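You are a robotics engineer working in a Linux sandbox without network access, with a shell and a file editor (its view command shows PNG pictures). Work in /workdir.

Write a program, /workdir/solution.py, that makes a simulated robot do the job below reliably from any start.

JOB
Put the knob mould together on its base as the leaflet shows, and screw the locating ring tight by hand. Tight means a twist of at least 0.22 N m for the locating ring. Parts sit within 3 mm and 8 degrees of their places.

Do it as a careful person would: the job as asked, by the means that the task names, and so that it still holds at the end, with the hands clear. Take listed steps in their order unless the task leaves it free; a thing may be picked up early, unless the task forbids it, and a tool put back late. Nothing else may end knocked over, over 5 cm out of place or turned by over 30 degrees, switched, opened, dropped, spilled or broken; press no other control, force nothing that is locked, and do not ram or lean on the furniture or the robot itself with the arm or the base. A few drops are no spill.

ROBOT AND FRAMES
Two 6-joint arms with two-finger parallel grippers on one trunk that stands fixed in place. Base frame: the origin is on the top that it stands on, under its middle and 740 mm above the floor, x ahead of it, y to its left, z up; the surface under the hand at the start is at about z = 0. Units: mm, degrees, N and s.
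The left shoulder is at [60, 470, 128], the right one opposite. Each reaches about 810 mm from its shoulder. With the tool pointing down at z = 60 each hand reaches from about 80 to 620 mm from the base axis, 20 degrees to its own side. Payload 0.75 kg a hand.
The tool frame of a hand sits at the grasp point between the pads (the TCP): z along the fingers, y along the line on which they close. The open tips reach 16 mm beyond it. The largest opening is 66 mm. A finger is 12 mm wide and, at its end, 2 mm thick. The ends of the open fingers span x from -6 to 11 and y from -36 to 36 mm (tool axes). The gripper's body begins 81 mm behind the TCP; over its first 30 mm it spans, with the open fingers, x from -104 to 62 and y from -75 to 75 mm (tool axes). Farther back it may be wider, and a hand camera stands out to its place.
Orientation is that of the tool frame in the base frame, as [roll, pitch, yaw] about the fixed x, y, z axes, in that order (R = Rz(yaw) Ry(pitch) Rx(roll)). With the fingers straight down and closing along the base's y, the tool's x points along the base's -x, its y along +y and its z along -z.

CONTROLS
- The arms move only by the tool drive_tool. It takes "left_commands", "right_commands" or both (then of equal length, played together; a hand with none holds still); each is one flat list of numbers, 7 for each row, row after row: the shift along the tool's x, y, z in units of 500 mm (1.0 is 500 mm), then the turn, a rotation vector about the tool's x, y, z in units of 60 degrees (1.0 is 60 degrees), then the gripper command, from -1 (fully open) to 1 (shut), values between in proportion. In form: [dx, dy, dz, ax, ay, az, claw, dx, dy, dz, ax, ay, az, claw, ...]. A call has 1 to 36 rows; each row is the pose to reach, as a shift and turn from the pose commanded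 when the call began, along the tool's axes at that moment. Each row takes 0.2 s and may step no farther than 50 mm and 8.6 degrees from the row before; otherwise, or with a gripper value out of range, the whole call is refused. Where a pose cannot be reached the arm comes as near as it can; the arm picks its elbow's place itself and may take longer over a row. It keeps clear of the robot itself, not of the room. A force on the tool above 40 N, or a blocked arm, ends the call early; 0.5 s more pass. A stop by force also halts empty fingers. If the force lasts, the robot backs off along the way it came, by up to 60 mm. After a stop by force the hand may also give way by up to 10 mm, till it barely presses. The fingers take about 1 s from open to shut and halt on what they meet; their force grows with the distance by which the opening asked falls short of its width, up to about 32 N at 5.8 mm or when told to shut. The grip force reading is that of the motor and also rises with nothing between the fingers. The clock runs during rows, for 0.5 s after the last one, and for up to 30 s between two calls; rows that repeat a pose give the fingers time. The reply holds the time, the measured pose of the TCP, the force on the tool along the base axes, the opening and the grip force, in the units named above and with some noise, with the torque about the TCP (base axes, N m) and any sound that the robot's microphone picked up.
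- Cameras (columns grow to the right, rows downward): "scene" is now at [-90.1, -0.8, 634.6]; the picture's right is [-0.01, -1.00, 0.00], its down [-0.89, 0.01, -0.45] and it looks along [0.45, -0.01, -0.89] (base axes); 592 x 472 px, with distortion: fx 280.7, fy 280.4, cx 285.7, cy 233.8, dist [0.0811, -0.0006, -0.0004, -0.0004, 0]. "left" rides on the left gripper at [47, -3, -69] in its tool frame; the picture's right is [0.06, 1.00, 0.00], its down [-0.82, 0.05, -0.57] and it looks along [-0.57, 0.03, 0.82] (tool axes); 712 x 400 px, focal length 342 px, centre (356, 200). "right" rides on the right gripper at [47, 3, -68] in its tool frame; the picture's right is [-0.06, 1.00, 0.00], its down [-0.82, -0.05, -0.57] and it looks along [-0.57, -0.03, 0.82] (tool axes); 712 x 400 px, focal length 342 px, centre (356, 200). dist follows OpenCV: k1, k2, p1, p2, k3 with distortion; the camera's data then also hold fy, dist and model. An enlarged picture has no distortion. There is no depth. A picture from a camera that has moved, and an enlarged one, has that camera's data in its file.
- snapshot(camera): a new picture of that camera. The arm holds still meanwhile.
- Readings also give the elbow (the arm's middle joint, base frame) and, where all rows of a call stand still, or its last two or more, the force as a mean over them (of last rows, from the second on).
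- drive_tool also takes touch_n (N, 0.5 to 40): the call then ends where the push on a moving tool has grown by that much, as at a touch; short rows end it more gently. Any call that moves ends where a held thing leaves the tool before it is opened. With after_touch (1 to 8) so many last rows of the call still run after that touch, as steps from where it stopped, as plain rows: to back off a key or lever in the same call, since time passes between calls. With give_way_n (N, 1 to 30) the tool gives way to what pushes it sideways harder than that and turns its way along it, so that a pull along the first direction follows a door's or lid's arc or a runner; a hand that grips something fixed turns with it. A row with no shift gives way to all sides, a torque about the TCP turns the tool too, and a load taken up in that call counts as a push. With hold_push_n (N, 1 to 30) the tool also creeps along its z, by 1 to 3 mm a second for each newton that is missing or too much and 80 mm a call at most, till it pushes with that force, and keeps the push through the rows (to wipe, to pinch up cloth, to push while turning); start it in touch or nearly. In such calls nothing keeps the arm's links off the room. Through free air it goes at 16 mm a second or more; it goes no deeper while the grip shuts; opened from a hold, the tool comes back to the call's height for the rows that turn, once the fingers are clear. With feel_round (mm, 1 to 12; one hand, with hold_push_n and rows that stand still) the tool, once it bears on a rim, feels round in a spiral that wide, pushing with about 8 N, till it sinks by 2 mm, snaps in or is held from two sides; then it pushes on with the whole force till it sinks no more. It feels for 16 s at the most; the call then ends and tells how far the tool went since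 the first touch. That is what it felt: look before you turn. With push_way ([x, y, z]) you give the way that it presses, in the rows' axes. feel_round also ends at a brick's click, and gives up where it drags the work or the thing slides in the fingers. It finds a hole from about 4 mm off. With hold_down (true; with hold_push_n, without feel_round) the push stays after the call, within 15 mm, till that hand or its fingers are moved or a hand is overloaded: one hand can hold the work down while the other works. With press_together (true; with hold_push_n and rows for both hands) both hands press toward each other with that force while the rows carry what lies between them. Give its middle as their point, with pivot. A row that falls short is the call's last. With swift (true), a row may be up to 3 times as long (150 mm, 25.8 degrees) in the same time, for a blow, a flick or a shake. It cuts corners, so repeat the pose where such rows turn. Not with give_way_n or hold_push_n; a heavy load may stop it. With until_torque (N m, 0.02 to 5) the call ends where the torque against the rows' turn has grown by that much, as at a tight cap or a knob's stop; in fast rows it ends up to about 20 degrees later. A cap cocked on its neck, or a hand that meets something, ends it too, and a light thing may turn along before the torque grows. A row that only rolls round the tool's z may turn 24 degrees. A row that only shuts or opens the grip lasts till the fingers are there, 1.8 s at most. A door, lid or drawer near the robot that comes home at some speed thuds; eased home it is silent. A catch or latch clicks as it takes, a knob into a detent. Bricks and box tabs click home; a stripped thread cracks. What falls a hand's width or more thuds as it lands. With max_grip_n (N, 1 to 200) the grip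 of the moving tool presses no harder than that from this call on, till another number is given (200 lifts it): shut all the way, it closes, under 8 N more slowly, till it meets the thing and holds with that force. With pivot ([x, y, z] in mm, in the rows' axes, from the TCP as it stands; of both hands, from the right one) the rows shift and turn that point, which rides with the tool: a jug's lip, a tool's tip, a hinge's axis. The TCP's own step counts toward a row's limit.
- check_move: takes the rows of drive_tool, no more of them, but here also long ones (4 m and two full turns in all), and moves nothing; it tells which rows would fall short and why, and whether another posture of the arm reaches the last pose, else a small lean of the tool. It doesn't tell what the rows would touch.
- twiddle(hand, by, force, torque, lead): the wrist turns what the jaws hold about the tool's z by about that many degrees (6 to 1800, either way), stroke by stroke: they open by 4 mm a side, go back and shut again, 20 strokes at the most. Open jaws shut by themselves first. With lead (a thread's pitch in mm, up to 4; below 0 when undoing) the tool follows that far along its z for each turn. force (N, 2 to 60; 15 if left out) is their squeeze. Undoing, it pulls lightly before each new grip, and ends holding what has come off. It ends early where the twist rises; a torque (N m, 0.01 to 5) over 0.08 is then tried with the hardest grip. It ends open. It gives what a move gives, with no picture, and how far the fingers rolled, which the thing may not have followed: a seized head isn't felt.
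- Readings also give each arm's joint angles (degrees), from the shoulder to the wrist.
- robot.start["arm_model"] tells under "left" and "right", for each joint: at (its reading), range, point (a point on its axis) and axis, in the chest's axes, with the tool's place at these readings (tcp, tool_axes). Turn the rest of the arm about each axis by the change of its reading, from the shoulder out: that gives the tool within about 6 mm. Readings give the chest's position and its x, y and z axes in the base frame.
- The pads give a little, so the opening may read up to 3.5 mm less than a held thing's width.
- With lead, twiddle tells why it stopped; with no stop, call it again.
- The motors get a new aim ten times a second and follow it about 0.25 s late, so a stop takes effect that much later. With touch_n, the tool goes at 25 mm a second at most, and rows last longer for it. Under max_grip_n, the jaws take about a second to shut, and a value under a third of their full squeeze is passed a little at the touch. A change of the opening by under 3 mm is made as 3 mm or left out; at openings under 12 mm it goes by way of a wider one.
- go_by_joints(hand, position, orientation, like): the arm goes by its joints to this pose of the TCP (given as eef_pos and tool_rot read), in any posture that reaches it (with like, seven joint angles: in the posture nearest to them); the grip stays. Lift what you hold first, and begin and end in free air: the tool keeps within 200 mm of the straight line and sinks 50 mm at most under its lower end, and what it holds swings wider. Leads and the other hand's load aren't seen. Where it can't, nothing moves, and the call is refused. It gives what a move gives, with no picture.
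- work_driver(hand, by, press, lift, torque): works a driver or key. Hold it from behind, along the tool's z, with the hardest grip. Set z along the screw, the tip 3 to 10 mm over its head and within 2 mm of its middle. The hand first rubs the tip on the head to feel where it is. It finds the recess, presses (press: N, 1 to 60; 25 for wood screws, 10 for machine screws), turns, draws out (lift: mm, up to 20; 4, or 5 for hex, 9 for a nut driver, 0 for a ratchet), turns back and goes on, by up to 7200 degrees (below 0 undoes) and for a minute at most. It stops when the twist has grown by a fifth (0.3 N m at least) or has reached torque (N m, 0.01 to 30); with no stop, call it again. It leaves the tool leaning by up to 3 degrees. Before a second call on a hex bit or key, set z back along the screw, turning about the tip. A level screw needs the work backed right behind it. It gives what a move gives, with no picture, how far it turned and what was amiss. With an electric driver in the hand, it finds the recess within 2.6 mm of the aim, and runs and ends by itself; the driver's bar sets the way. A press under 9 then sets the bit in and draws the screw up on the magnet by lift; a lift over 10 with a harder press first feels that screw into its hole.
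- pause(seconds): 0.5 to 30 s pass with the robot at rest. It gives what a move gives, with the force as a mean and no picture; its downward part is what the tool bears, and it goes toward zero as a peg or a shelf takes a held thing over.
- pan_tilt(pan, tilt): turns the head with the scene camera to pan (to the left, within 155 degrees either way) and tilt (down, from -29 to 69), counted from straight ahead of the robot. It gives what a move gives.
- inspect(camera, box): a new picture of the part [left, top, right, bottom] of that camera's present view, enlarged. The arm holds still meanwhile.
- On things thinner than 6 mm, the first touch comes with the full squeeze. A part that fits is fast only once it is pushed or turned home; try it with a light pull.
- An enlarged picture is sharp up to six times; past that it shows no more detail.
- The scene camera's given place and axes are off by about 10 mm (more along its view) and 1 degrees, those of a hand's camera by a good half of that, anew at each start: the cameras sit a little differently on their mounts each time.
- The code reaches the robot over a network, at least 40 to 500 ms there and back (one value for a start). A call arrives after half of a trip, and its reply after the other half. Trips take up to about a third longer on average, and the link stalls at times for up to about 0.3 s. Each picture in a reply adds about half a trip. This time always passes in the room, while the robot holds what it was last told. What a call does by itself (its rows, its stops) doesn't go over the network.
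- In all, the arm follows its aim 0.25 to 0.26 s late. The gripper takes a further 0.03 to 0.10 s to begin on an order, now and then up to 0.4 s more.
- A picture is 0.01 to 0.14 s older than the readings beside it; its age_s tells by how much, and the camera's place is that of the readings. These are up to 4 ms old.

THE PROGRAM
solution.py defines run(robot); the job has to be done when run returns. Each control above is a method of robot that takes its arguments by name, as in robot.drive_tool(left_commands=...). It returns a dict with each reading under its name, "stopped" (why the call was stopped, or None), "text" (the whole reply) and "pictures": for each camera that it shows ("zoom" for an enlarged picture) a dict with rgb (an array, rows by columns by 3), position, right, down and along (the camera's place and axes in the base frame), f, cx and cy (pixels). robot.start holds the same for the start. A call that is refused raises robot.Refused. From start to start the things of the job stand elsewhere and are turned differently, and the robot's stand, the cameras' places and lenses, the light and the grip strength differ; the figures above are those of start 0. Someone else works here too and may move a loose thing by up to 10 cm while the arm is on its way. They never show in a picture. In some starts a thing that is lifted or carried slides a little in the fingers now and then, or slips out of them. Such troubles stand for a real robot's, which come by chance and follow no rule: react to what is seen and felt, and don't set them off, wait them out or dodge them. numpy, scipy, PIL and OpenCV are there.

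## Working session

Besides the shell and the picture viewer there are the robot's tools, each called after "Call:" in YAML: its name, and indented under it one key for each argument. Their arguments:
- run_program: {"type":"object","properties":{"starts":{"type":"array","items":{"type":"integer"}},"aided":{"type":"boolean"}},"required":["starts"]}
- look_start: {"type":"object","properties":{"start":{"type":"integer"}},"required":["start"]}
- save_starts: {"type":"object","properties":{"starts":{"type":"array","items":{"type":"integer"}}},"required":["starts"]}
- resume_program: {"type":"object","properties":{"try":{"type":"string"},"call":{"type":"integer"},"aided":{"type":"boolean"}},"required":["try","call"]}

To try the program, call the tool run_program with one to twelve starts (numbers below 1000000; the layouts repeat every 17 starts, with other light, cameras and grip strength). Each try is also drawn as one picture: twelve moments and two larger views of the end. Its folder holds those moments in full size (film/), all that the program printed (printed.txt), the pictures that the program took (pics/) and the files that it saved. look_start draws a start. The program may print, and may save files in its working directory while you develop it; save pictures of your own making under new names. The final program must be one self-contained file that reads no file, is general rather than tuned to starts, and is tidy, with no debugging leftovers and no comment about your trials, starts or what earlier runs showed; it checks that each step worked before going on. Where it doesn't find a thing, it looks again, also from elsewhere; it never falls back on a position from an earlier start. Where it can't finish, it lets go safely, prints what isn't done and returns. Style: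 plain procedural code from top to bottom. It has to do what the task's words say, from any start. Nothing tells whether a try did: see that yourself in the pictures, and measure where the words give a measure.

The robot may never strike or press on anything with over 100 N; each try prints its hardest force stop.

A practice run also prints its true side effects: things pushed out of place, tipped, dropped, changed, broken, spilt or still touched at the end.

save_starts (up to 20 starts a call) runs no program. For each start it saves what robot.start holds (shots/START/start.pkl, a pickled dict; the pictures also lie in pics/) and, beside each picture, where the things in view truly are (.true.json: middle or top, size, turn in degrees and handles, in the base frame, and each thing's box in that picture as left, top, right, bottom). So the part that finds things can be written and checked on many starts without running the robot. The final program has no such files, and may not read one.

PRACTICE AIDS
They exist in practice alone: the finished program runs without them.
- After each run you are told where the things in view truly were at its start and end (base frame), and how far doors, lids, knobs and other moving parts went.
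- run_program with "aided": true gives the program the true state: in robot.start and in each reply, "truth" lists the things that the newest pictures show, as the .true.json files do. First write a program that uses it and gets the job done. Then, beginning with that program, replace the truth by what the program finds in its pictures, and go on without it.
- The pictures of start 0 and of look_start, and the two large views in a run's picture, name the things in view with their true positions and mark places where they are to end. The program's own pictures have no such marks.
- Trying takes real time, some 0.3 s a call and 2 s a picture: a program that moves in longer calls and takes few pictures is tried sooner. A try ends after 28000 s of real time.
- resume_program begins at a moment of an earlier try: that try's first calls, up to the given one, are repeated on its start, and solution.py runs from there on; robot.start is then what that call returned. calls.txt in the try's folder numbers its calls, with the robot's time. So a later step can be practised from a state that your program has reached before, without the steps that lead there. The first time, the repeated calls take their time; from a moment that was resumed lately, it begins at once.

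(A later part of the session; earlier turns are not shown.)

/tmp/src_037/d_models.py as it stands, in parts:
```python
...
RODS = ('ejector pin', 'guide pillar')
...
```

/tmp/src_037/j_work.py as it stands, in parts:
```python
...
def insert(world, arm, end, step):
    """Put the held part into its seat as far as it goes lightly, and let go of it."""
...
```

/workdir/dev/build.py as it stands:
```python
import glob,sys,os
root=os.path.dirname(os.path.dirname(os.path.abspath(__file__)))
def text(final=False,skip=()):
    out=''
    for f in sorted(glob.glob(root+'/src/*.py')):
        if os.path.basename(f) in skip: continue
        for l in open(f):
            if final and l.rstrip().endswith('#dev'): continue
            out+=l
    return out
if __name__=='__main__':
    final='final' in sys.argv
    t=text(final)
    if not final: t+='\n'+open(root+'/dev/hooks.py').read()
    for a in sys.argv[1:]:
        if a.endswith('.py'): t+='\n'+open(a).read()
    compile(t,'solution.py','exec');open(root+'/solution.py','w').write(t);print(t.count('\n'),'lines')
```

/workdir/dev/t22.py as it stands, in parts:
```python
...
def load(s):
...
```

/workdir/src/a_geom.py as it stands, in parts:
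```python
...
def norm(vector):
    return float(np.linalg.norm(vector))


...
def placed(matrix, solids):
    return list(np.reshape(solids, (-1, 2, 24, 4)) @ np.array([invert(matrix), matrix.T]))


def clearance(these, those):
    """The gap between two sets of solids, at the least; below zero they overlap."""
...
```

Call:
run_program:
  starts: [102,103,104,105,106,107,108,109,110,111,112,113]

```text
start 102: the program ran to its end; ended at 1601 s after 1289 calls; force stops 0; side effects: none; picture: runs/037_start102/film.png
truly, at the start (base frame, mm): ejector plate middle [193.0, 216.0, 7.0], turned 9.0 degrees; core plate middle [106.0, 329.0, 9.0], turned -161.0 degrees; cavity plate middle [382.0, 236.0, 14.0], turned -90.0 degrees; ejector pin middle [305.0, -155.0, 34.0], turned -90.0 degrees; guide pillar middle [305.0, -305.0, 37.0], turned -90.0 degrees; return spring middle [385.0, -171.0, 10.0], turned 83.0 degrees; ejector pin middle [305.0, -205.0, 34.0], turned -90.0 degrees; guide pillar middle [305.0, -355.0, 37.0], turned -90.0 degrees; core insert middle [323.0, -69.0, 10.0], turned -75.0 degrees; locating ring middle [384.0, -82.0, 10.0], turned -32.0 degrees; mould base middle [240.0, 10.0, 24.0], turned -90.0 degrees; mould leaflet middle [553.0, -38.0, 133.0], turned -98.0 degrees
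truly, at the end (base frame, mm): ejector plate middle [240.0, 11.0, 21.0], turned -90.0 degrees; core plate middle [240.0, 11.0, 57.0], turned -91.0 degrees; cavity plate middle [240.0, 11.0, 80.0], turned -91.0 degrees; guide pillar middle [239.0, -53.0, 59.0], turned -60.0 degrees; sprue bush middle [239.0, 11.0, 85.0], turned -147.0 degrees; locating ring middle [240.0, 11.0, 96.0], turned -47.0 degrees
The mould is put together and its locating ring is tight.

start 103: the program ran to its end; ended at 2360 s after 1381 calls; force stops 1, the hardest at 40 N; side effects: none; picture: runs/037_start103/film.png
truly, at the start (base frame, mm): ejector plate middle [152.0, 332.0, 7.0], turned 35.0 degrees; core plate middle [304.0, 333.0, 9.0], turned -87.0 degrees; cavity plate middle [408.0, 360.0, 14.0], turned -88.0 degrees; ejector pin middle [355.0, -55.0, 34.0], turned -90.0 degrees; guide pillar middle [355.0, -205.0, 37.0], turned -90.0 degrees; core insert middle [477.0, -143.0, 10.0], turned 118.0 degrees; ejector pin middle [355.0, -105.0, 34.0], turned -90.0 degrees; guide pillar middle [355.0, -255.0, 37.0], turned -90.0 degrees; core insert middle [414.0, -351.0, 10.0], turned 152.0 degrees; sprue bush middle [375.0, 220.0, 18.0], turned 151.0 degrees; mould base middle [290.0, 110.0, 24.0], turned -90.0 degrees; mould leaflet middle [605.0, 179.0, 133.0], turned -93.0 degrees
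truly, at the end (base frame, mm): ejector plate middle [290.0, 110.0, 21.0], turned 90.0 degrees; core plate middle [290.0, 110.0, 57.0], turned -90.0 degrees; cavity plate middle [290.0, 110.0, 80.0], turned -91.0 degrees; guide pillar middle [290.0, 174.0, 59.0], turned 154.0 degrees; guide pillar middle [290.0, 46.0, 59.0], turned -52.0 degrees; sprue bush middle [290.0, 110.0, 85.0], turned 166.0 degrees; locating ring middle [290.0, 110.0, 96.0], turned -138.0 degrees; mould base middle [290.0, 110.0, 24.0], turned -90.0 degrees; wide nozzle middle [350.0, -780.0, 251.0], turned -90.0 degrees
The mould is put together and its locating ring is tight.

start 104: the program ran to its end; ended at 1793 s after 1344 calls; force stops 2, the hardest at 40 N; side effects: none; picture: runs/037_start104/film.png
truly, at the start (base frame, mm): cavity plate middle [311.0, 178.0, 14.0], turned 76.0 degrees; core insert middle [430.0, -279.0, 10.0], turned -44.0 degrees; sprue bush middle [339.0, -132.0, 18.0], turned -104.0 degrees; mould leaflet middle [507.0, 45.0, 133.0], turned -96.0 degrees; mould base middle [190.0, 60.0, 24.0], turned -90.0 degrees; hot end leaflet middle [538.0, -560.0, 133.0], turned -90.0 degrees
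truly, at the end (base frame, mm): ejector plate middle [190.0, 60.0, 21.0], turned -89.0 degrees; core plate middle [190.0, 60.0, 57.0], turned 89.0 degrees; cavity plate middle [190.0, 61.0, 80.0], turned 89.0 degrees; guide pillar middle [190.0, -4.0, 59.0], turned -54.0 degrees; sprue bush middle [190.0, 61.0, 85.0], turned -59.0 degrees; locating ring middle [190.0, 61.0, 96.0], turned -83.0 degrees; hot end leaflet middle [538.0, -560.0, 133.0], turned -90.0 degrees; mould base middle [190.0, 60.0, 24.0], turned -90.0 degrees
Trying again: the guide pillar has slid in the fingers.
The mould is put together and its locating ring is tight.

start 105: the program ran to its end; ended at 1643 s after 1425 calls; force stops 1, the hardest at 40 N; side effects: none; picture: runs/037_start105/film.png
truly, at the start (base frame, mm): core plate middle [315.0, 267.0, 9.0], turned -57.0 degrees; cavity plate middle [393.0, 70.0, 14.0], turned 93.0 degrees; ejector pin middle [355.0, -105.0, 34.0], turned -90.0 degrees; guide pillar middle [355.0, -255.0, 37.0], turned -90.0 degrees; return spring middle [440.0, -149.0, 10.0], turned 148.0 degrees; ejector pin middle [355.0, -155.0, 34.0], turned -90.0 degrees; guide pillar middle [355.0, -305.0, 37.0], turned -90.0 degrees; sprue bush middle [532.0, -237.0, 18.0], turned 60.0 degrees; mould base middle [290.0, 60.0, 24.0], turned -90.0 degrees; mould leaflet middle [567.0, 142.0, 133.0], turned -98.0 degrees
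truly, at the end (base frame, mm): ejector plate middle [290.0, 60.0, 21.0], turned -90.0 degrees; core plate middle [290.0, 60.0, 57.0], turned -90.0 degrees; cavity plate middle [290.0, 60.0, 80.0], turned 89.0 degrees; guide pillar middle [289.0, -4.0, 59.0], turned -60.0 degrees; guide pillar middle [291.0, 124.0, 59.0], turned -73.0 degrees; sprue bush middle [290.0, 61.0, 85.0], turned 105.0 degrees; locating ring middle [290.0, 60.0, 96.0], turned -10.0 degrees; mould base middle [290.0, 60.0, 24.0], turned -90.0 degrees
Trying again: the spring is not where it was.
The mould is put together and its locating ring is tight.

start 106: the program ran to its end; ended at 2046 s after 1351 calls; force stops 2, the hardest at 40 N; side effects: none; picture: runs/037_start106/film.png
truly, at the start (base frame, mm): ejector plate middle [159.0, 209.0, 7.0], turned 105.0 degrees; core plate middle [429.0, 166.0, 9.0], turned -91.0 degrees; cavity plate middle [464.0, 345.0, 14.0], turned -134.0 degrees; ejector pin middle [355.0, -155.0, 34.0], turned -90.0 degrees; guide pillar middle [355.0, -305.0, 37.0], turned -90.0 degrees; return spring middle [337.0, -409.0, 10.0], turned -169.0 degrees; core insert middle [194.0, 6.0, 10.0], turned 169.0 degrees; ejector pin middle [355.0, -205.0, 34.0], turned -90.0 degrees; guide pillar middle [355.0, -355.0, 37.0], turned -90.0 degrees; return spring middle [284.0, -302.0, 10.0], turned -1.0 degrees; core insert middle [366.0, -65.0, 10.0], turned -176.0 degrees; sprue bush middle [418.0, -177.0, 18.0], turned 146.0 degrees; locating ring middle [269.0, -247.0, 10.0], turned -143.0 degrees; mould base middle [290.0, 10.0, 24.0], turned -90.0 degrees; mould leaflet middle [575.0, -24.0, 133.0], turned -92.0 degrees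; hot end leaflet middle [638.0, -610.0, 133.0], turned -90.0 degrees
truly, at the end (base frame, mm): ejector plate middle [290.0, 10.0, 21.0], turned 90.0 degrees; core plate middle [290.0, 10.0, 57.0], turned -90.0 degrees; cavity plate middle [290.0, 10.0, 80.0], turned 89.0 degrees; guide pillar middle [290.0, -54.0, 59.0], turned -60.0 degrees; guide pillar middle [290.0, 74.0, 59.0], turned -58.0 degrees; sprue bush middle [290.0, 11.0, 85.0], turned -157.0 degrees; locating ring middle [290.0, 10.0, 96.0], turned -122.0 degrees; blue test plug middle [224.0, 636.0, 6.0], turned 0.0 degrees; red test plug middle [272.0, 636.0, 6.0], turned 0.0 degrees; brown test plug middle [320.0, 636.0, 6.0], turned 0.0 degrees; yellow test plug middle [368.0, 636.0, 6.0], turned 0.0 degrees
Trying again: the cavity plate is not where it was.
The mould is put together and its locating ring is tight.

start 107: the program ran to its end; ended at 1644 s after 1222 calls; force stops 0; side effects: none; picture: runs/037_start107/film.png
truly, at the start (base frame, mm): ejector plate middle [127.0, 301.0, 7.0], turned 96.0 degrees; core plate middle [232.0, 324.0, 9.0], turned -105.0 degrees; cavity plate middle [361.0, 326.0, 14.0], turned -110.0 degrees; return spring middle [356.0, -210.0, 10.0], turned -26.0 degrees; core insert middle [345.0, 38.0, 10.0], turned 174.0 degrees; mould leaflet middle [544.0, 13.0, 133.0], turned -86.0 degrees; mould base middle [240.0, 110.0, 24.0], turned -90.0 degrees; hot end leaflet middle [588.0, -510.0, 133.0], turned -90.0 degrees
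truly, at the end (base frame, mm): ejector plate middle [240.0, 110.0, 21.0], turned 89.0 degrees; core plate middle [240.0, 110.0, 57.0], turned -90.0 degrees; cavity plate middle [240.0, 111.0, 80.0], turned -90.0 degrees; guide pillar middle [240.0, 174.0, 59.0], turned 62.0 degrees; guide pillar middle [240.0, 46.0, 59.0], turned -60.0 degrees; sprue bush middle [240.0, 111.0, 85.0], turned -25.0 degrees; locating ring middle [240.0, 111.0, 96.0], turned 119.0 degrees; mould base middle [240.0, 110.0, 24.0], turned -90.0 degrees; hot end leaflet middle [588.0, -510.0, 133.0], turned -90.0 degrees
The mould is put together and its locating ring is tight.

start 108: the program ran to its end; ended at 1832 s after 1282 calls; force stops 1, the hardest at 40 N; side effects: none; picture: runs/037_start108/film.png
truly, at the start (base frame, mm): core plate middle [238.0, 602.0, 9.0], turned -19.0 degrees; cavity plate middle [474.0, 580.0, 14.0], turned 84.0 degrees; ejector pin middle [355.0, 95.0, 34.0], turned -90.0 degrees; guide pillar middle [355.0, -55.0, 37.0], turned -90.0 degrees; return spring middle [439.0, 274.0, 10.0], turned -71.0 degrees; core insert middle [319.0, -148.0, 10.0], turned 61.0 degrees; ejector pin middle [355.0, 45.0, 34.0], turned -90.0 degrees; guide pillar middle [355.0, -105.0, 37.0], turned -90.0 degrees; core insert middle [291.0, 130.0, 10.0], turned -88.0 degrees; sprue bush middle [466.0, -21.0, 18.0], turned 33.0 degrees; locating ring middle [447.0, 117.0, 10.0], turned 43.0 degrees; mould base middle [290.0, 260.0, 24.0], turned -90.0 degrees; mould leaflet middle [605.0, 255.0, 133.0], turned -87.0 degrees
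truly, at the end (base frame, mm): ejector plate middle [291.0, 260.0, 21.0], turned -90.0 degrees; core plate middle [290.0, 260.0, 57.0], turned -90.0 degrees; cavity plate middle [290.0, 260.0, 80.0], turned -91.0 degrees; guide pillar middle [291.0, 324.0, 59.0], turned -61.0 degrees; guide pillar middle [290.0, 196.0, 59.0], turned -90.0 degrees; sprue bush middle [290.0, 260.0, 85.0], turned 17.0 degrees; locating ring middle [290.0, 260.0, 96.0], turned 47.0 degrees; wide nozzle middle [350.0, -630.0, 251.0], turned -90.0 degrees; mould base middle [290.0, 260.0, 24.0], turned -90.0 degrees; screw-on guard middle [350.0, -630.0, 160.0], turned -90.0 degrees; stripped gun body middle [350.0, -565.0, 75.0], turned -90.0 degrees; mould leaflet middle [605.0, 255.0, 133.0], turned -87.0 degrees
The mould is put together and its locating ring is tight.

start 109: the program ran to its end; ended at 1766 s after 1263 calls; force stops 1, the hardest at 40 N; side effects: none; picture: runs/037_start109/film.png
truly, at the start (base frame, mm): ejector plate middle [143.0, 299.0, 7.0], turned -75.0 degrees; core plate middle [253.0, 241.0, 9.0], turned -94.0 degrees; cavity plate middle [429.0, 341.0, 14.0], turned 160.0 degrees; ejector pin middle [305.0, -155.0, 34.0], turned -90.0 degrees; guide pillar middle [305.0, -305.0, 37.0], turned -90.0 degrees; return spring middle [30.0, 78.0, 10.0], turned 142.0 degrees; core insert middle [148.0, -247.0, 10.0], turned -34.0 degrees; ejector pin middle [305.0, -205.0, 34.0], turned -90.0 degrees; guide pillar middle [305.0, -355.0, 37.0], turned -90.0 degrees; return spring middle [328.0, -56.0, 10.0], turned -156.0 degrees; core insert middle [385.0, -413.0, 10.0], turned -71.0 degrees; sprue bush middle [244.0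, -313.0, 18.0], turned -21.0 degrees; locating ring middle [407.0, -336.0, 10.0], turned 144.0 degrees; mould leaflet middle [539.0, -9.0, 133.0], turned -91.0 degrees; mould base middle [240.0, 10.0, 24.0], turned -90.0 degrees; hot end leaflet middle [588.0, -610.0, 133.0], turned -90.0 degrees
truly, at the end (base frame, mm): ejector plate middle [240.0, 10.0, 21.0], turned -89.0 degrees; core plate middle [240.0, 11.0, 57.0], turned -90.0 degrees; cavity plate middle [240.0, 11.0, 80.0], turned 89.0 degrees; guide pillar middle [240.0, -54.0, 59.0], turned -60.0 degrees; sprue bush middle [240.0, 11.0, 85.0], turned 40.0 degrees; locating ring middle [240.0, 11.0, 96.0], turned -167.0 degrees; red test plug middle [222.0, 636.0, 6.0], turned 0.0 degrees; brown test plug middle [270.0, 636.0, 6.0], turned 0.0 degrees; blue test plug middle [174.0, 636.0, 6.0], turned 0.0 degrees; yellow test plug middle [318.0, 636.0, 6.0], turned 0.0 degrees
The mould is put together and its locating ring is tight.

start 110: the program ran to its end; ended at 1725 s after 1210 calls; force stops 1, the hardest at 40 N; side effects: none; picture: runs/037_start110/film.png
truly, at the start (base frame, mm): ejector plate middle [96.0, 204.0, 7.0], turned 76.0 degrees; core plate middle [343.0, 243.0, 9.0], turned -96.0 degrees; cavity plate middle [425.0, 196.0, 14.0], turned -90.0 degrees; ejector pin middle [355.0, -205.0, 34.0], turned -90.0 degrees; guide pillar middle [355.0, -355.0, 37.0], turned -90.0 degrees; return spring middle [108.0, -203.0, 10.0], turned 139.0 degrees; core insert middle [191.0, 67.0, 10.0], turned 142.0 degrees; ejector pin middle [355.0, -255.0, 34.0], turned -90.0 degrees; guide pillar middle [355.0, -405.0, 37.0], turned -90.0 degrees; return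 spring middle [474.0, -36.0, 10.0], turned 0.0 degrees; core insert middle [171.0, -362.0, 10.0], turned 43.0 degrees; sprue bush middle [297.0, -171.0, 18.0], turned -45.0 degrees; locating ring middle [262.0, -245.0, 10.0], turned -151.0 degrees; mould base middle [290.0, -40.0, 24.0], turned -90.0 degrees; mould leaflet middle [609.0, -81.0, 133.0], turned -94.0 degrees
truly, at the end (base frame, mm): ejector plate middle [290.0, -40.0, 21.0], turned 89.0 degrees; core plate middle [290.0, -40.0, 57.0], turned -91.0 degrees; cavity plate middle [290.0, -40.0, 80.0], turned -91.0 degrees; guide pillar middle [289.0, -104.0, 59.0], turned -45.0 degrees; guide pillar middle [291.0, 24.0, 59.0], turned -41.0 degrees; sprue bush middle [290.0, -40.0, 85.0], turned -29.0 degrees; locating ring middle [290.0, -40.0, 96.0], turned -141.0 degrees; blue test plug middle [224.0, 586.0, 6.0], turned 0.0 degrees; red test plug middle [272.0, 586.0, 6.0], turned 0.0 degrees; brown test plug middle [320.0, 586.0, 6.0], turned 0.0 degrees; yellow test plug middle [368.0, 586.0, 6.0], turned 0.0 degrees; black test plug middle [248.0, 646.0, 6.0], turned 0.0 degrees; purple test plug middle [294.0, 646.0, 6.0], turned 180.0 degrees; green test plug middle [344.0, 646.0, 6.0], turned 0.0 degrees; mould base middle [290.0, -40.0, 24.0], turned -90.0 degrees
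The mould is put together and its locating ring is tight.

start 111: the program ran to its end; ended at 1757 s after 1330 calls; force stops 3, the hardest at 40 N; side effects: none; picture: runs/037_start111/film.png
truly, at the start (base frame, mm): ejector plate middle [149.0, 294.0, 7.0], turned -134.0 degrees; core plate middle [255.0, 270.0, 9.0], turned 89.0 degrees; cavity plate middle [482.0, 292.0, 14.0], turned -160.0 degrees; ejector pin middle [355.0, -205.0, 34.0], turned -90.0 degrees; guide pillar middle [355.0, -355.0, 37.0], turned -90.0 degrees; return spring middle [509.0, -363.0, 10.0], turned 175.0 degrees; core insert middle [160.0, -38.0, 10.0], turned 171.0 degrees; ejector pin middle [355.0, -255.0, 34.0], turned -90.0 degrees; guide pillar middle [355.0, -405.0, 37.0], turned -90.0 degrees; return spring middle [262.0, -183.0, 10.0], turned 0.0 degrees; core insert middle [352.0, -482.0, 10.0], turned -30.0 degrees; sprue bush middle [194.0, -338.0, 18.0], turned -84.0 degrees; locating ring middle [404.0, -292.0, 10.0], turned 139.0 degrees; mould base middle [290.0, -40.0, 24.0], turned -90.0 degrees; mould leaflet middle [595.0, -32.0, 133.0], turned -91.0 degrees
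truly, at the end (base frame, mm): ejector plate middle [290.0, -40.0, 21.0], turned 90.0 degrees; core plate middle [290.0, -39.0, 57.0], turned 90.0 degrees; cavity plate middle [290.0, -39.0, 80.0], turned 89.0 degrees; guide pillar middle [290.0, -104.0, 59.0], turned -41.0 degrees; guide pillar middle [290.0, 24.0, 59.0], turned -44.0 degrees; sprue bush middle [290.0, -40.0, 85.0], turned -71.0 degrees; locating ring middle [290.0, -39.0, 96.0], turned -10.0 degrees; blue test plug middle [224.0, 586.0, 6.0], turned 0.0 degrees; red test plug middle [272.0, 586.0, 6.0], turned 0.0 degrees; brown test plug middle [320.0, 586.0, 6.0], turned 0.0 degrees; yellow test plug middle [368.0, 586.0, 6.0], turned 0.0 degrees; black test plug middle [248.0, 646.0, 6.0], turned 0.0 degrees; purple test plug middle [294.0, 646.0, 6.0], turned 180.0 degrees; green test plug middle [344.0, 646.0, 6.0], turned 0.0 degrees; mould base middle [290.0, -40.0, 24.0], turned -90.0 degrees
Trying again: the cavity plate is not between the fingers.
The mould is put together and its locating ring is tight.

start 112: the program ran to its end; ended at 1954 s after 1331 calls; force stops 1, the hardest at 51 N; side effects: none; picture: runs/037_start112/film.png
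truly, at the start (base frame, mm): ejector plate middle [68.0, 295.0, 7.0], turned 76.0 degrees; core plate middle [262.0, 326.0, 9.0], turned 82.0 degrees; cavity plate middle [432.0, 398.0, 14.0], turned 37.0 degrees; ejector pin middle [355.0, -105.0, 34.0], turned -90.0 degrees; guide pillar middle [355.0, -255.0, 37.0], turned -90.0 degrees; ejector pin middle [355.0, -155.0, 34.0], turned -90.0 degrees; guide pillar middle [355.0, -305.0, 37.0], turned -90.0 degrees; core insert middle [512.0, -275.0, 10.0], turned 97.0 degrees; locating ring middle [404.0, 20.0, 10.0], turned 45.0 degrees; mould base middle [290.0, 60.0, 24.0], turned -90.0 degrees; mould leaflet middle [551.0, -19.0, 133.0], turned -90.0 degrees
truly, at the end (base frame, mm): ejector plate middle [290.0, 60.0, 21.0], turned 90.0 degrees; core plate middle [290.0, 61.0, 57.0], turned 90.0 degrees; cavity plate middle [290.0, 60.0, 80.0], turned -91.0 degrees; guide pillar middle [289.0, -4.0, 59.0], turned -60.0 degrees; guide pillar middle [291.0, 124.0, 59.0], turned -61.0 degrees; sprue bush middle [290.0, 61.0, 85.0], turned -56.0 degrees; locating ring middle [290.0, 60.0, 96.0], turned 58.0 degrees; mould base middle [290.0, 60.0, 24.0], turned -90.0 degrees
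Trying again: the left arm was stopped (stopped in row 1 (left hand): the force on the tool passed its limit at 51 N (the readings are from after the stop); the commanded pose is now the measured one).
The mould is put together and its locating ring is tight.

start 113: the program ran to its end; ended at 1832 s after 1268 calls; force stops 2, the hardest at 40 N; side effects: none; picture: runs/037_start113/film.png
truly, at the start (base frame, mm): cavity plate middle [362.0, 188.0, 14.0], turned -89.0 degrees; return spring middle [362.0, -174.0, 10.0], turned 135.0 degrees; core insert middle [411.0, 50.0, 10.0], turned 64.0 degrees; sprue bush middle [473.0, -205.0, 18.0], turned -115.0 degrees; locating ring middle [329.0, -83.0, 10.0], turned 68.0 degrees; mould base middle [240.0, 10.0, 24.0], turned -90.0 degrees; mould leaflet middle [551.0, 47.0, 133.0], turned -92.0 degrees; hot end leaflet middle [588.0, -610.0, 133.0], turned -90.0 degrees
truly, at the end (base frame, mm): ejector plate middle [240.0, 10.0, 21.0], turned 91.0 degrees; core plate middle [240.0, 10.0, 57.0], turned -90.0 degrees; cavity plate middle [240.0, 11.0, 80.0], turned -91.0 degrees; guide pillar middle [240.0, -54.0, 59.0], turned -63.0 degrees; sprue bush middle [240.0, 10.0, 85.0], turned -131.0 degrees; locating ring middle [240.0, 11.0, 96.0], turned 24.0 degrees
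Trying again: the cavity plate is not between the fingers.
The mould is put together and its locating ring is tight.
```

```bash
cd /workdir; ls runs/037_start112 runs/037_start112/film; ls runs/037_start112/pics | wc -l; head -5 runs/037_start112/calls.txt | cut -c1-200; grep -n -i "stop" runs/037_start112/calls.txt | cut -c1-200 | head
```

```text
runs/037_start112:
calls.txt
film
film.png
pics
printed.txt
solution.py

runs/037_start112/film:
00_0s.png
01_54s.png
02_126s.png
03_187s.png
04_294s.png
05_455s.png
06_695s.png
07_906s.png
08_1119s.png
09_1310s.png
10_1617s.png
11_1954s.png
396
1 1.6 s go_by_joints
2 3.4 s go_by_joints
3 4.8 s drive_tool
4 5.1 s check_move
5 8.3 s drive_tool
```

View /workdir/runs/037_start112/film.png

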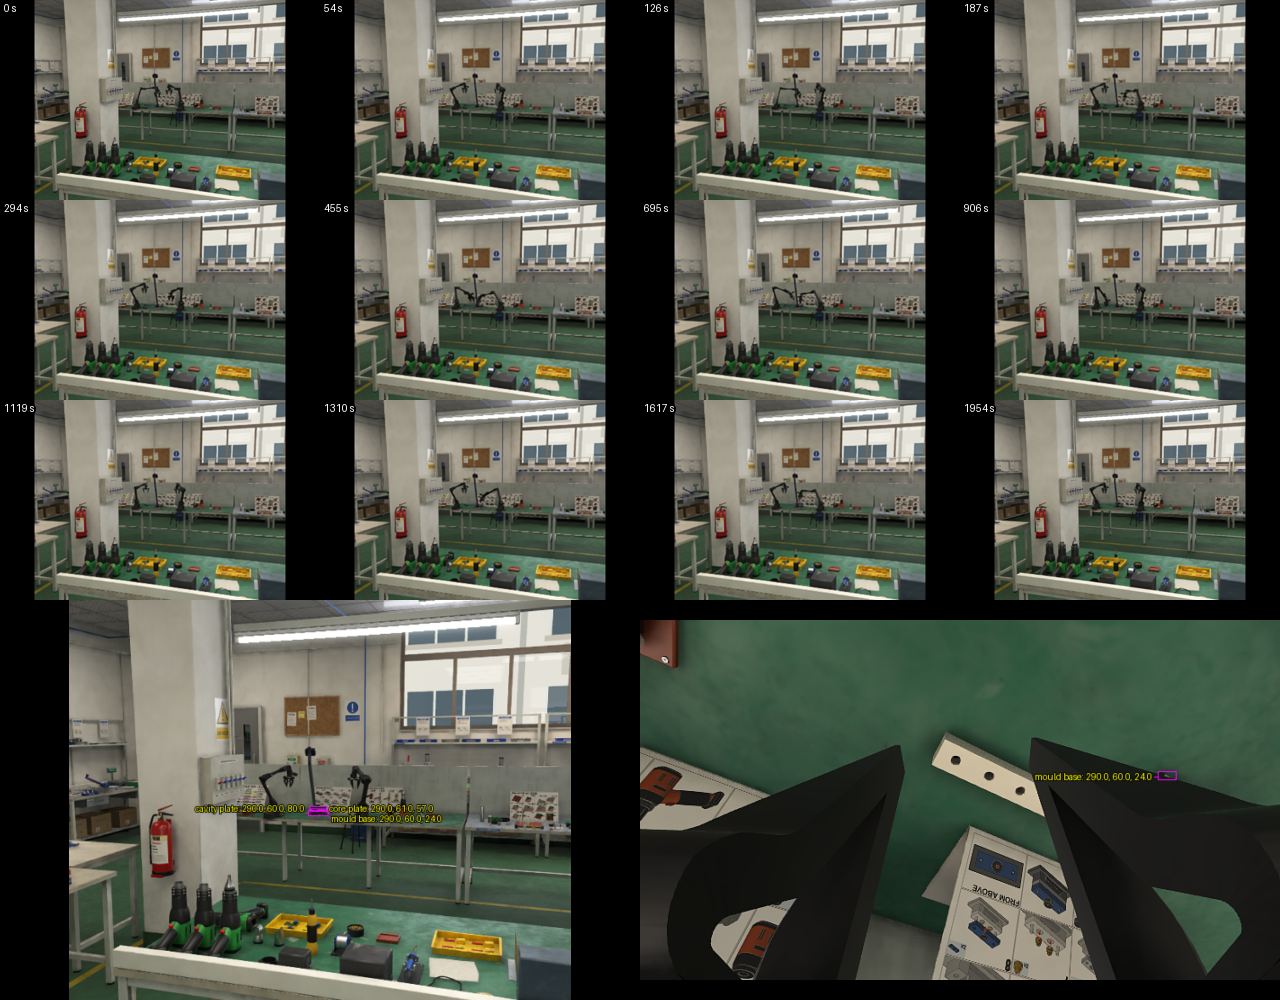

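```bash
cd /workdir && ls runs/037_start112/pics | tail -4; cat > dev/ends.py <<'EOF'
import sys,glob,cv2,numpy as np
run=sys.argv[1];ims=[]
for d in sorted(glob.glob(f'/workdir/runs/{run}_start*')):
    f=sorted(glob.glob(d+'/pics/*zoom*.png')+glob.glob(d+'/pics/*zoom*.jpg'),key=lambda p:int(p.split('/')[-1].split('_')[0]))[-1]
    im=cv2.resize(cv2.imread(f),(445,250),interpolation=cv2.INTER_AREA)
    cv2.putText(im,d.split('start')[-1],(5,20),cv2.FONT_HERSHEY_SIMPLEX,.7,(0,255,255),2);ims.append(im)
while len(ims)%3: ims.append(ims[0]*0)
cv2.imwrite('/tmp/ends.jpg',np.vstack([np.hstack(ims[i:i+3]) for i in range(0,len(ims),3)]),[1,90])
EOF
python dev/ends.py 037
```

```text
985_zoom.json
985_zoom.png
997_left.json
997_left.png
```

View /tmp/ends.jpg

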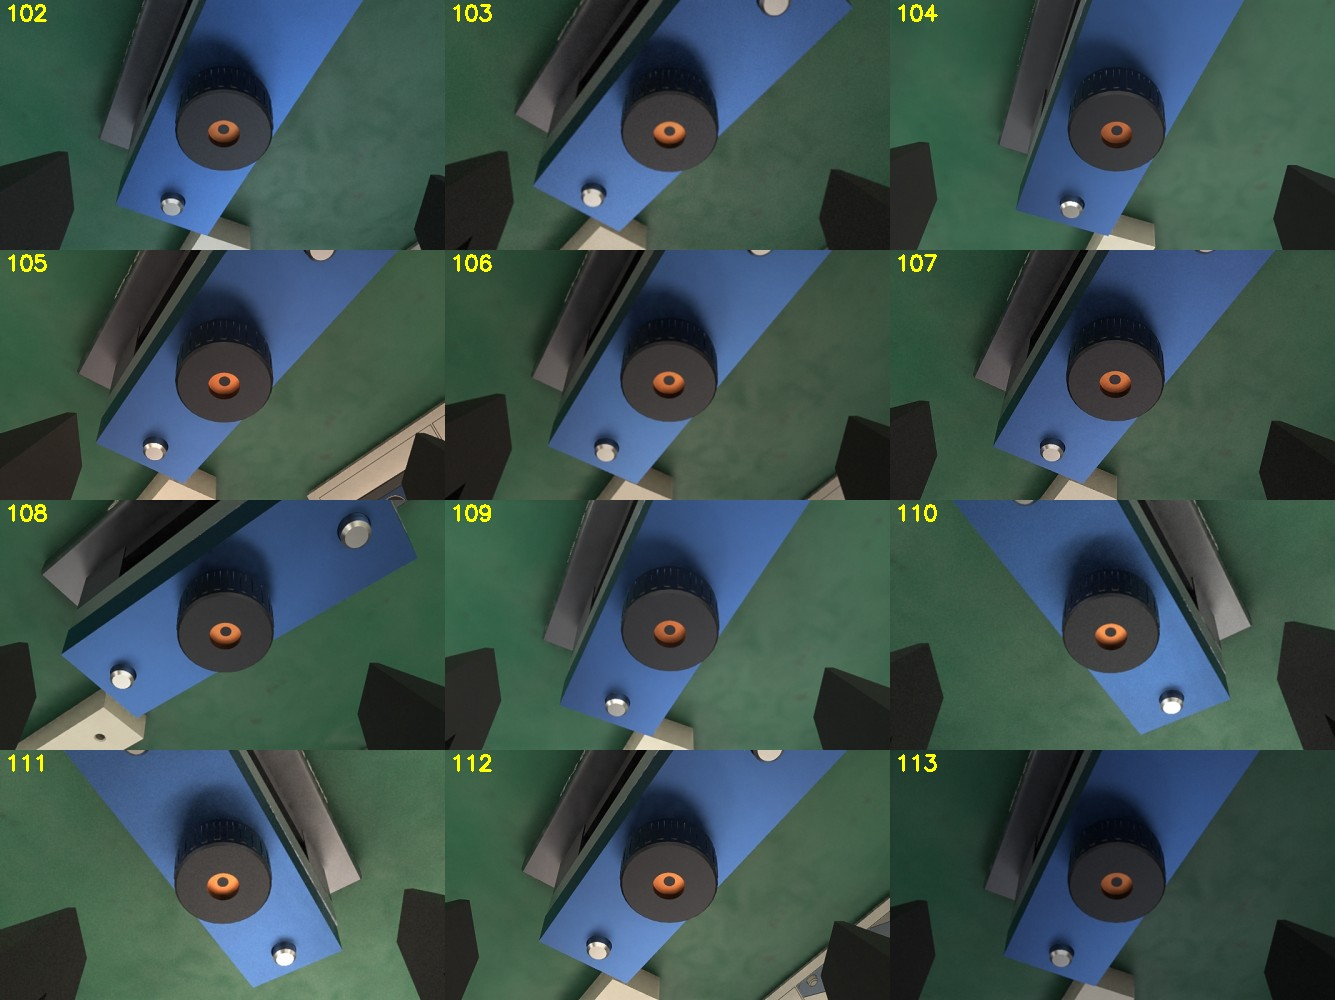

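```bash
cd /workdir/runs/037_start112 && python - <<'EOF'
import glob,json,os
calls={int(l.split()[0]):l.split()[1:] for l in open('calls.txt') if l[0].isdigit()}
fs=sorted(glob.glob('pics/*.json'),key=lambda p:int(p.split('/')[1].split('_')[0]))
out=[]
for f in fs:
    n=int(f.split('/')[1].split('_')[0]);j=json.load(open(f))
    if n>130: out.append(f"{n}{f.split('_')[1][0]}({','.join(str(round(v/10)) for v in j['position'])})")
print(' '.join(out))
EOF
```

```text
132r(37,-9,20) 139r(9,-1,21) 144r(29,-21,13) 148r(36,-15,20) 156z(6,37,26) 161z(12,42,25) 165z(27,42,25) 173z(14,-33,17) 177z(14,-38,17) 181z(12,-27,18) 185z(19,-21,19) 193z(32,12,20) 201z(21,-32,28) 205z(25,-36,20) 209z(26,-32,21) 213z(28,-19,20) 218z(27,-23,20) 227z(8,34,14) 233z(8,35,10) 239l(8,34,13) 251l(29,11,15) 252z(19,-14,18) 256l(29,11,14) 257z(19,-14,18) 269l(29,11,13) 270z(19,-14,18) 286z(19,-14,18) 299z(31,-17,14) 304z(32,-17,10) 315r(32,-16,14) 328r(29,2,13) 329z(4,17,18) 336r(29,2,12) 337z(4,17,18) 349z(4,17,18) 361z(31,-20,15) 367z(31,-20,11) 372r(31,-19,15) 379r(29,-2,14) 380z(13,17,15) 384r(29,-2,13) 385z(13,17,15) 397z(13,17,16) 410z(17,-30,11) 415z(17,-29,8) 421r(17,-29,11) 435r(27,2,16) 436z(17,27,20) 443r(27,2,15) 444z(17,27,20) 466z(17,27,20) 479z(18,-34,12) 484z(19,-34,9) 490r(19,-34,12) 501r(29,-2,17) 502z(25,25,20) 513r(29,-2,16) 514z(25,25,20) 521r(29,-2,16) 522z(25,25,20) 525r(29,-2,16) 526z(25,25,20) 547z(25,25,20) 560z(29,-37,14) 565z(30,-37,10) 571r(30,-36,13) 581r(25,6,15) 582z(16,30,17) 593r(24,6,14) 594z(16,30,17) 597r(25,6,14) 598z(16,30,17) 612z(16,30,17) 625z(28,-29,15) 630z(29,-29,11) 638r(29,-29,15) 647r(25,-6,16) 648z(26,22,26) 656r(25,-6,15) 657z(26,22,26) 670z(26,22,26) 682z(27,39,12) 687z(27,39,9) 693l(27,39,13) 704l(29,12,18) 705z(19,-16,23) 712l(29,12,18) 713z(19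,-16,23) 733z(19,-16,23) 745z(15,-23,12) 750z(15,-23,9) 756r(15,-22,12) 765r(27,2,17) 766z(24,30,20) 777r(27,2,16) 778z(24,30,20) 798z(24,30,20) 811l(27,13,19) 819l(27,13,18) 844z(21,21,28) 851l(28,35,38) 855l(29,25,38) 858l(29,25,38) 861l(32,19,38) 864l(20,20,38) 867l(19,31,38) 870l(14,30,38) 873l(36,35,38) 877l(37,33,38) 880l(31,52,38) 886r(29,-34,37) 889r(29,-24,38) 892r(28,-24,38) 896r(32,-18,37) 899r(20,-19,38) 902r(20,-30,38) 905r(14,-29,38) 908r(37,-34,37) 912r(37,-32,38) 915r(32,-52,37) 922z(35,-34,13) 926z(40,-42,13) 935z(46,-37,9) 939z(46,-36,6) 949r(47,-35,9) 961r(26,-5,14) 962z(26,21,25) 969r(27,-5,13) 970z(26,21,25) 985z(26,21,25) 997l(28,8,20) 1002l(28,8,18) 1036l(18,23,30) 1040z(22,16,27) 1049l(27,7,19) 1056l(27,7,18) 1076z(22,16,28) 1085z(39,36,13) 1089z(39,36,9) 1094l(39,36,13) 1103l(29,12,18) 1104z(19,-16,23) 1106l(29,12,18) 1107z(19,-16,23) 1121z(19,-16,23) 1134z(21,-17,14) 1139z(21,-16,10) 1145r(21,-16,14) 1155r(27,0,19) 1156z(25,27,21) 1167r(27,-1,18) 1168z(24,27,21) 1183z(24,27,21) 1196l(27,10,23) 1205l(27,10,22) 1230z(21,19,30) 1239z(40,7,13) 1245z(40,7,10) 1258l(40,7,13) 1265l(27,10,20) 1266z(14,-9,23) 1269l(27,10,20) 1270z(14,-9,23) 1281z(14,-9,23) 1293z(27,11,23) 1298z(27,10,19) 1393z(21,19,30)
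```

```bash
cd /workdir && cat dev/t42.py | head -12; cat > dev/t50.py <<'EOF'
import sys,glob,pickle;sys.path.insert(0,'/workdir/dev')
import build;exec(build.text(True))
seen={}
for f in sorted(glob.glob('/workdir/runs/03[16]_start*/w_00_step*.pkl')+glob.glob('/workdir/runs/026_start*/w_00_step*.pkl'))[::-1]:
    s=int(f.split('start')[1].split('/')[0])
    if s%17 in seen: continue
    w=seen[s%17]=pickle.load(open(f,'rb'))[1]
for k,w in sorted(seen.items()):
    T=[t for t in w['things'] if t['kind'] not in RODS]
    S=[placed(t['pose'],t['model']['solids']) for t in T]
    g=sorted((round(clearance(S[i],S[j])),T[i]['kind'][:4],T[j]['kind'][:4]) for i in range(len(T)) for j in range(i))[:2]
    L=[t for t in T if t['kind'] not in('base','rack')]
    reach=[min(norm((t['pose'][:3,3]-a['shoulder'])[:2]) for a in w['arms'].values()) for t in L]
    leaf=min(round(clearance(placed(t['pose'],t['model']['solids']),w['tall'][4:])) for t in L)
    mast=min(round(clearance(placed(t['pose'],t['model']['solids']),w['tall'][:4])) for t in L)
    foot=min(round(clearance(placed(t['pose'],t['model']['solids']),[f for a in w['arms'].values() for f in a['foot']])) for t in L)
    print(k,len(w['things']),g,'reach',round(min(reach)),round(max(reach)),'leaf',leaf,'mast',mast,'foot',foot,len(w['tall']))
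EOF
python dev/t50.py
```

```text
import sys,pickle,glob,time
sys.path.insert(0,'/workdir/dev')
import build
exec(build.text()+open('/workdir/dev/hooks.py').read())
np.set_printoptions(precision=1,suppress=True,linewidth=170)
allowed=lambda *a:True
for name,stepk in [a.split(':') for a in sys.argv[1:]]:
    f=sorted(glob.glob(f'runs/034_start{name}/w_{int(stepk):02d}_trouble*'),key=lambda f:int(f.split('_')[-1][:-4]))[-1]
    k,w=pickle.load(open(f,'rb'))
    for a in w['arms'].values(): a['q']=a['home'];a['width']=60
    step=new_step(w,*STEPS[k]);t=[t for t in of_kind(w,step['kind'],'loose') if t['fallen']][0]
    t0=time.time();p=drag_plan(w,t,step['seat'])
0 15 [(26, 'core', 'base'), (27, 'core', 'base')] reach 147 502 leaf 42 mast 161 foot 14 7
1 15 [(31, 'rack', 'spri'), (31, 'spru', 'base')] reach 170 522 leaf 74 mast 136 foot 35 7
2 15 [(29, 'cavi', 'base'), (34, 'rack', 'core')] reach 202 435 leaf 44 mast 33 foot 17 8
3 15 [(26, 'cavi', 'base'), (27, 'core', 'base')] reach 158 526 leaf 25 mast 132 foot 23 7
4 15 [(19, 'core', 'base'), (19, 'rack', 'spri')] reach 276 504 leaf 26 mast 125 foot 127 7
5 15 [(25, 'core', 'ejec'), (25, 'rack', 'spri')] reach 180 516 leaf 78 mast 33 foot 24 7
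6 15 [(10, 'rack', 'core'), (18, 'core', 'base')] reach 220 609 leaf 35 mast 177 foot 54 7
7 15 [(28, 'rack', 'spru'), (36, 'spri', 'base')] reach 188 494 leaf 78 mast 22 foot 33 7
8 15 [(20, 'spru', 'base'), (24, 'cavi', 'core')] reach 151 598 leaf 31 mast 126 foot 35 7
9 15 [(9, 'rack', 'loca'), (27, 'core', 'ejec')] reach 187 462 leaf 85 mast 103 foot 53 7
10 14 [(41, 'rack', 'base'), (48, 'loca', 'base')] reach 175 572 leaf 28 mast 172 foot 14 7
11 15 [(23, 'loca', 'base'), (29, 'rack', 'loca')] reach 203 545 leaf 28 mast 80 foot 47 8
12 15 [(7, 'rack', 'spru'), (21, 'cavi', 'core')] reach 184 533 leaf 47 mast 73 foot 36 7
13 15 [(38, 'rack', 'loca'), (42, 'rack', 'base')] reach 200 575 leaf 63 mast 55 foot 16 7
14 15 [(23, 'spru', 'spri'), (39, 'spri', 'base')] reach 278 509 leaf 28 mast 99 foot 149 7
15 15 [(18, 'rack', 'spri'), (29, 'loca', 'base')] reach 183 461 leaf 21 mast 158 foot 30 7
16 15 [(5, 'rack', 'spri'), (31, 'spri', 'cavi')] reach 218 469 leaf 44 mast 92 foot 81 7
```

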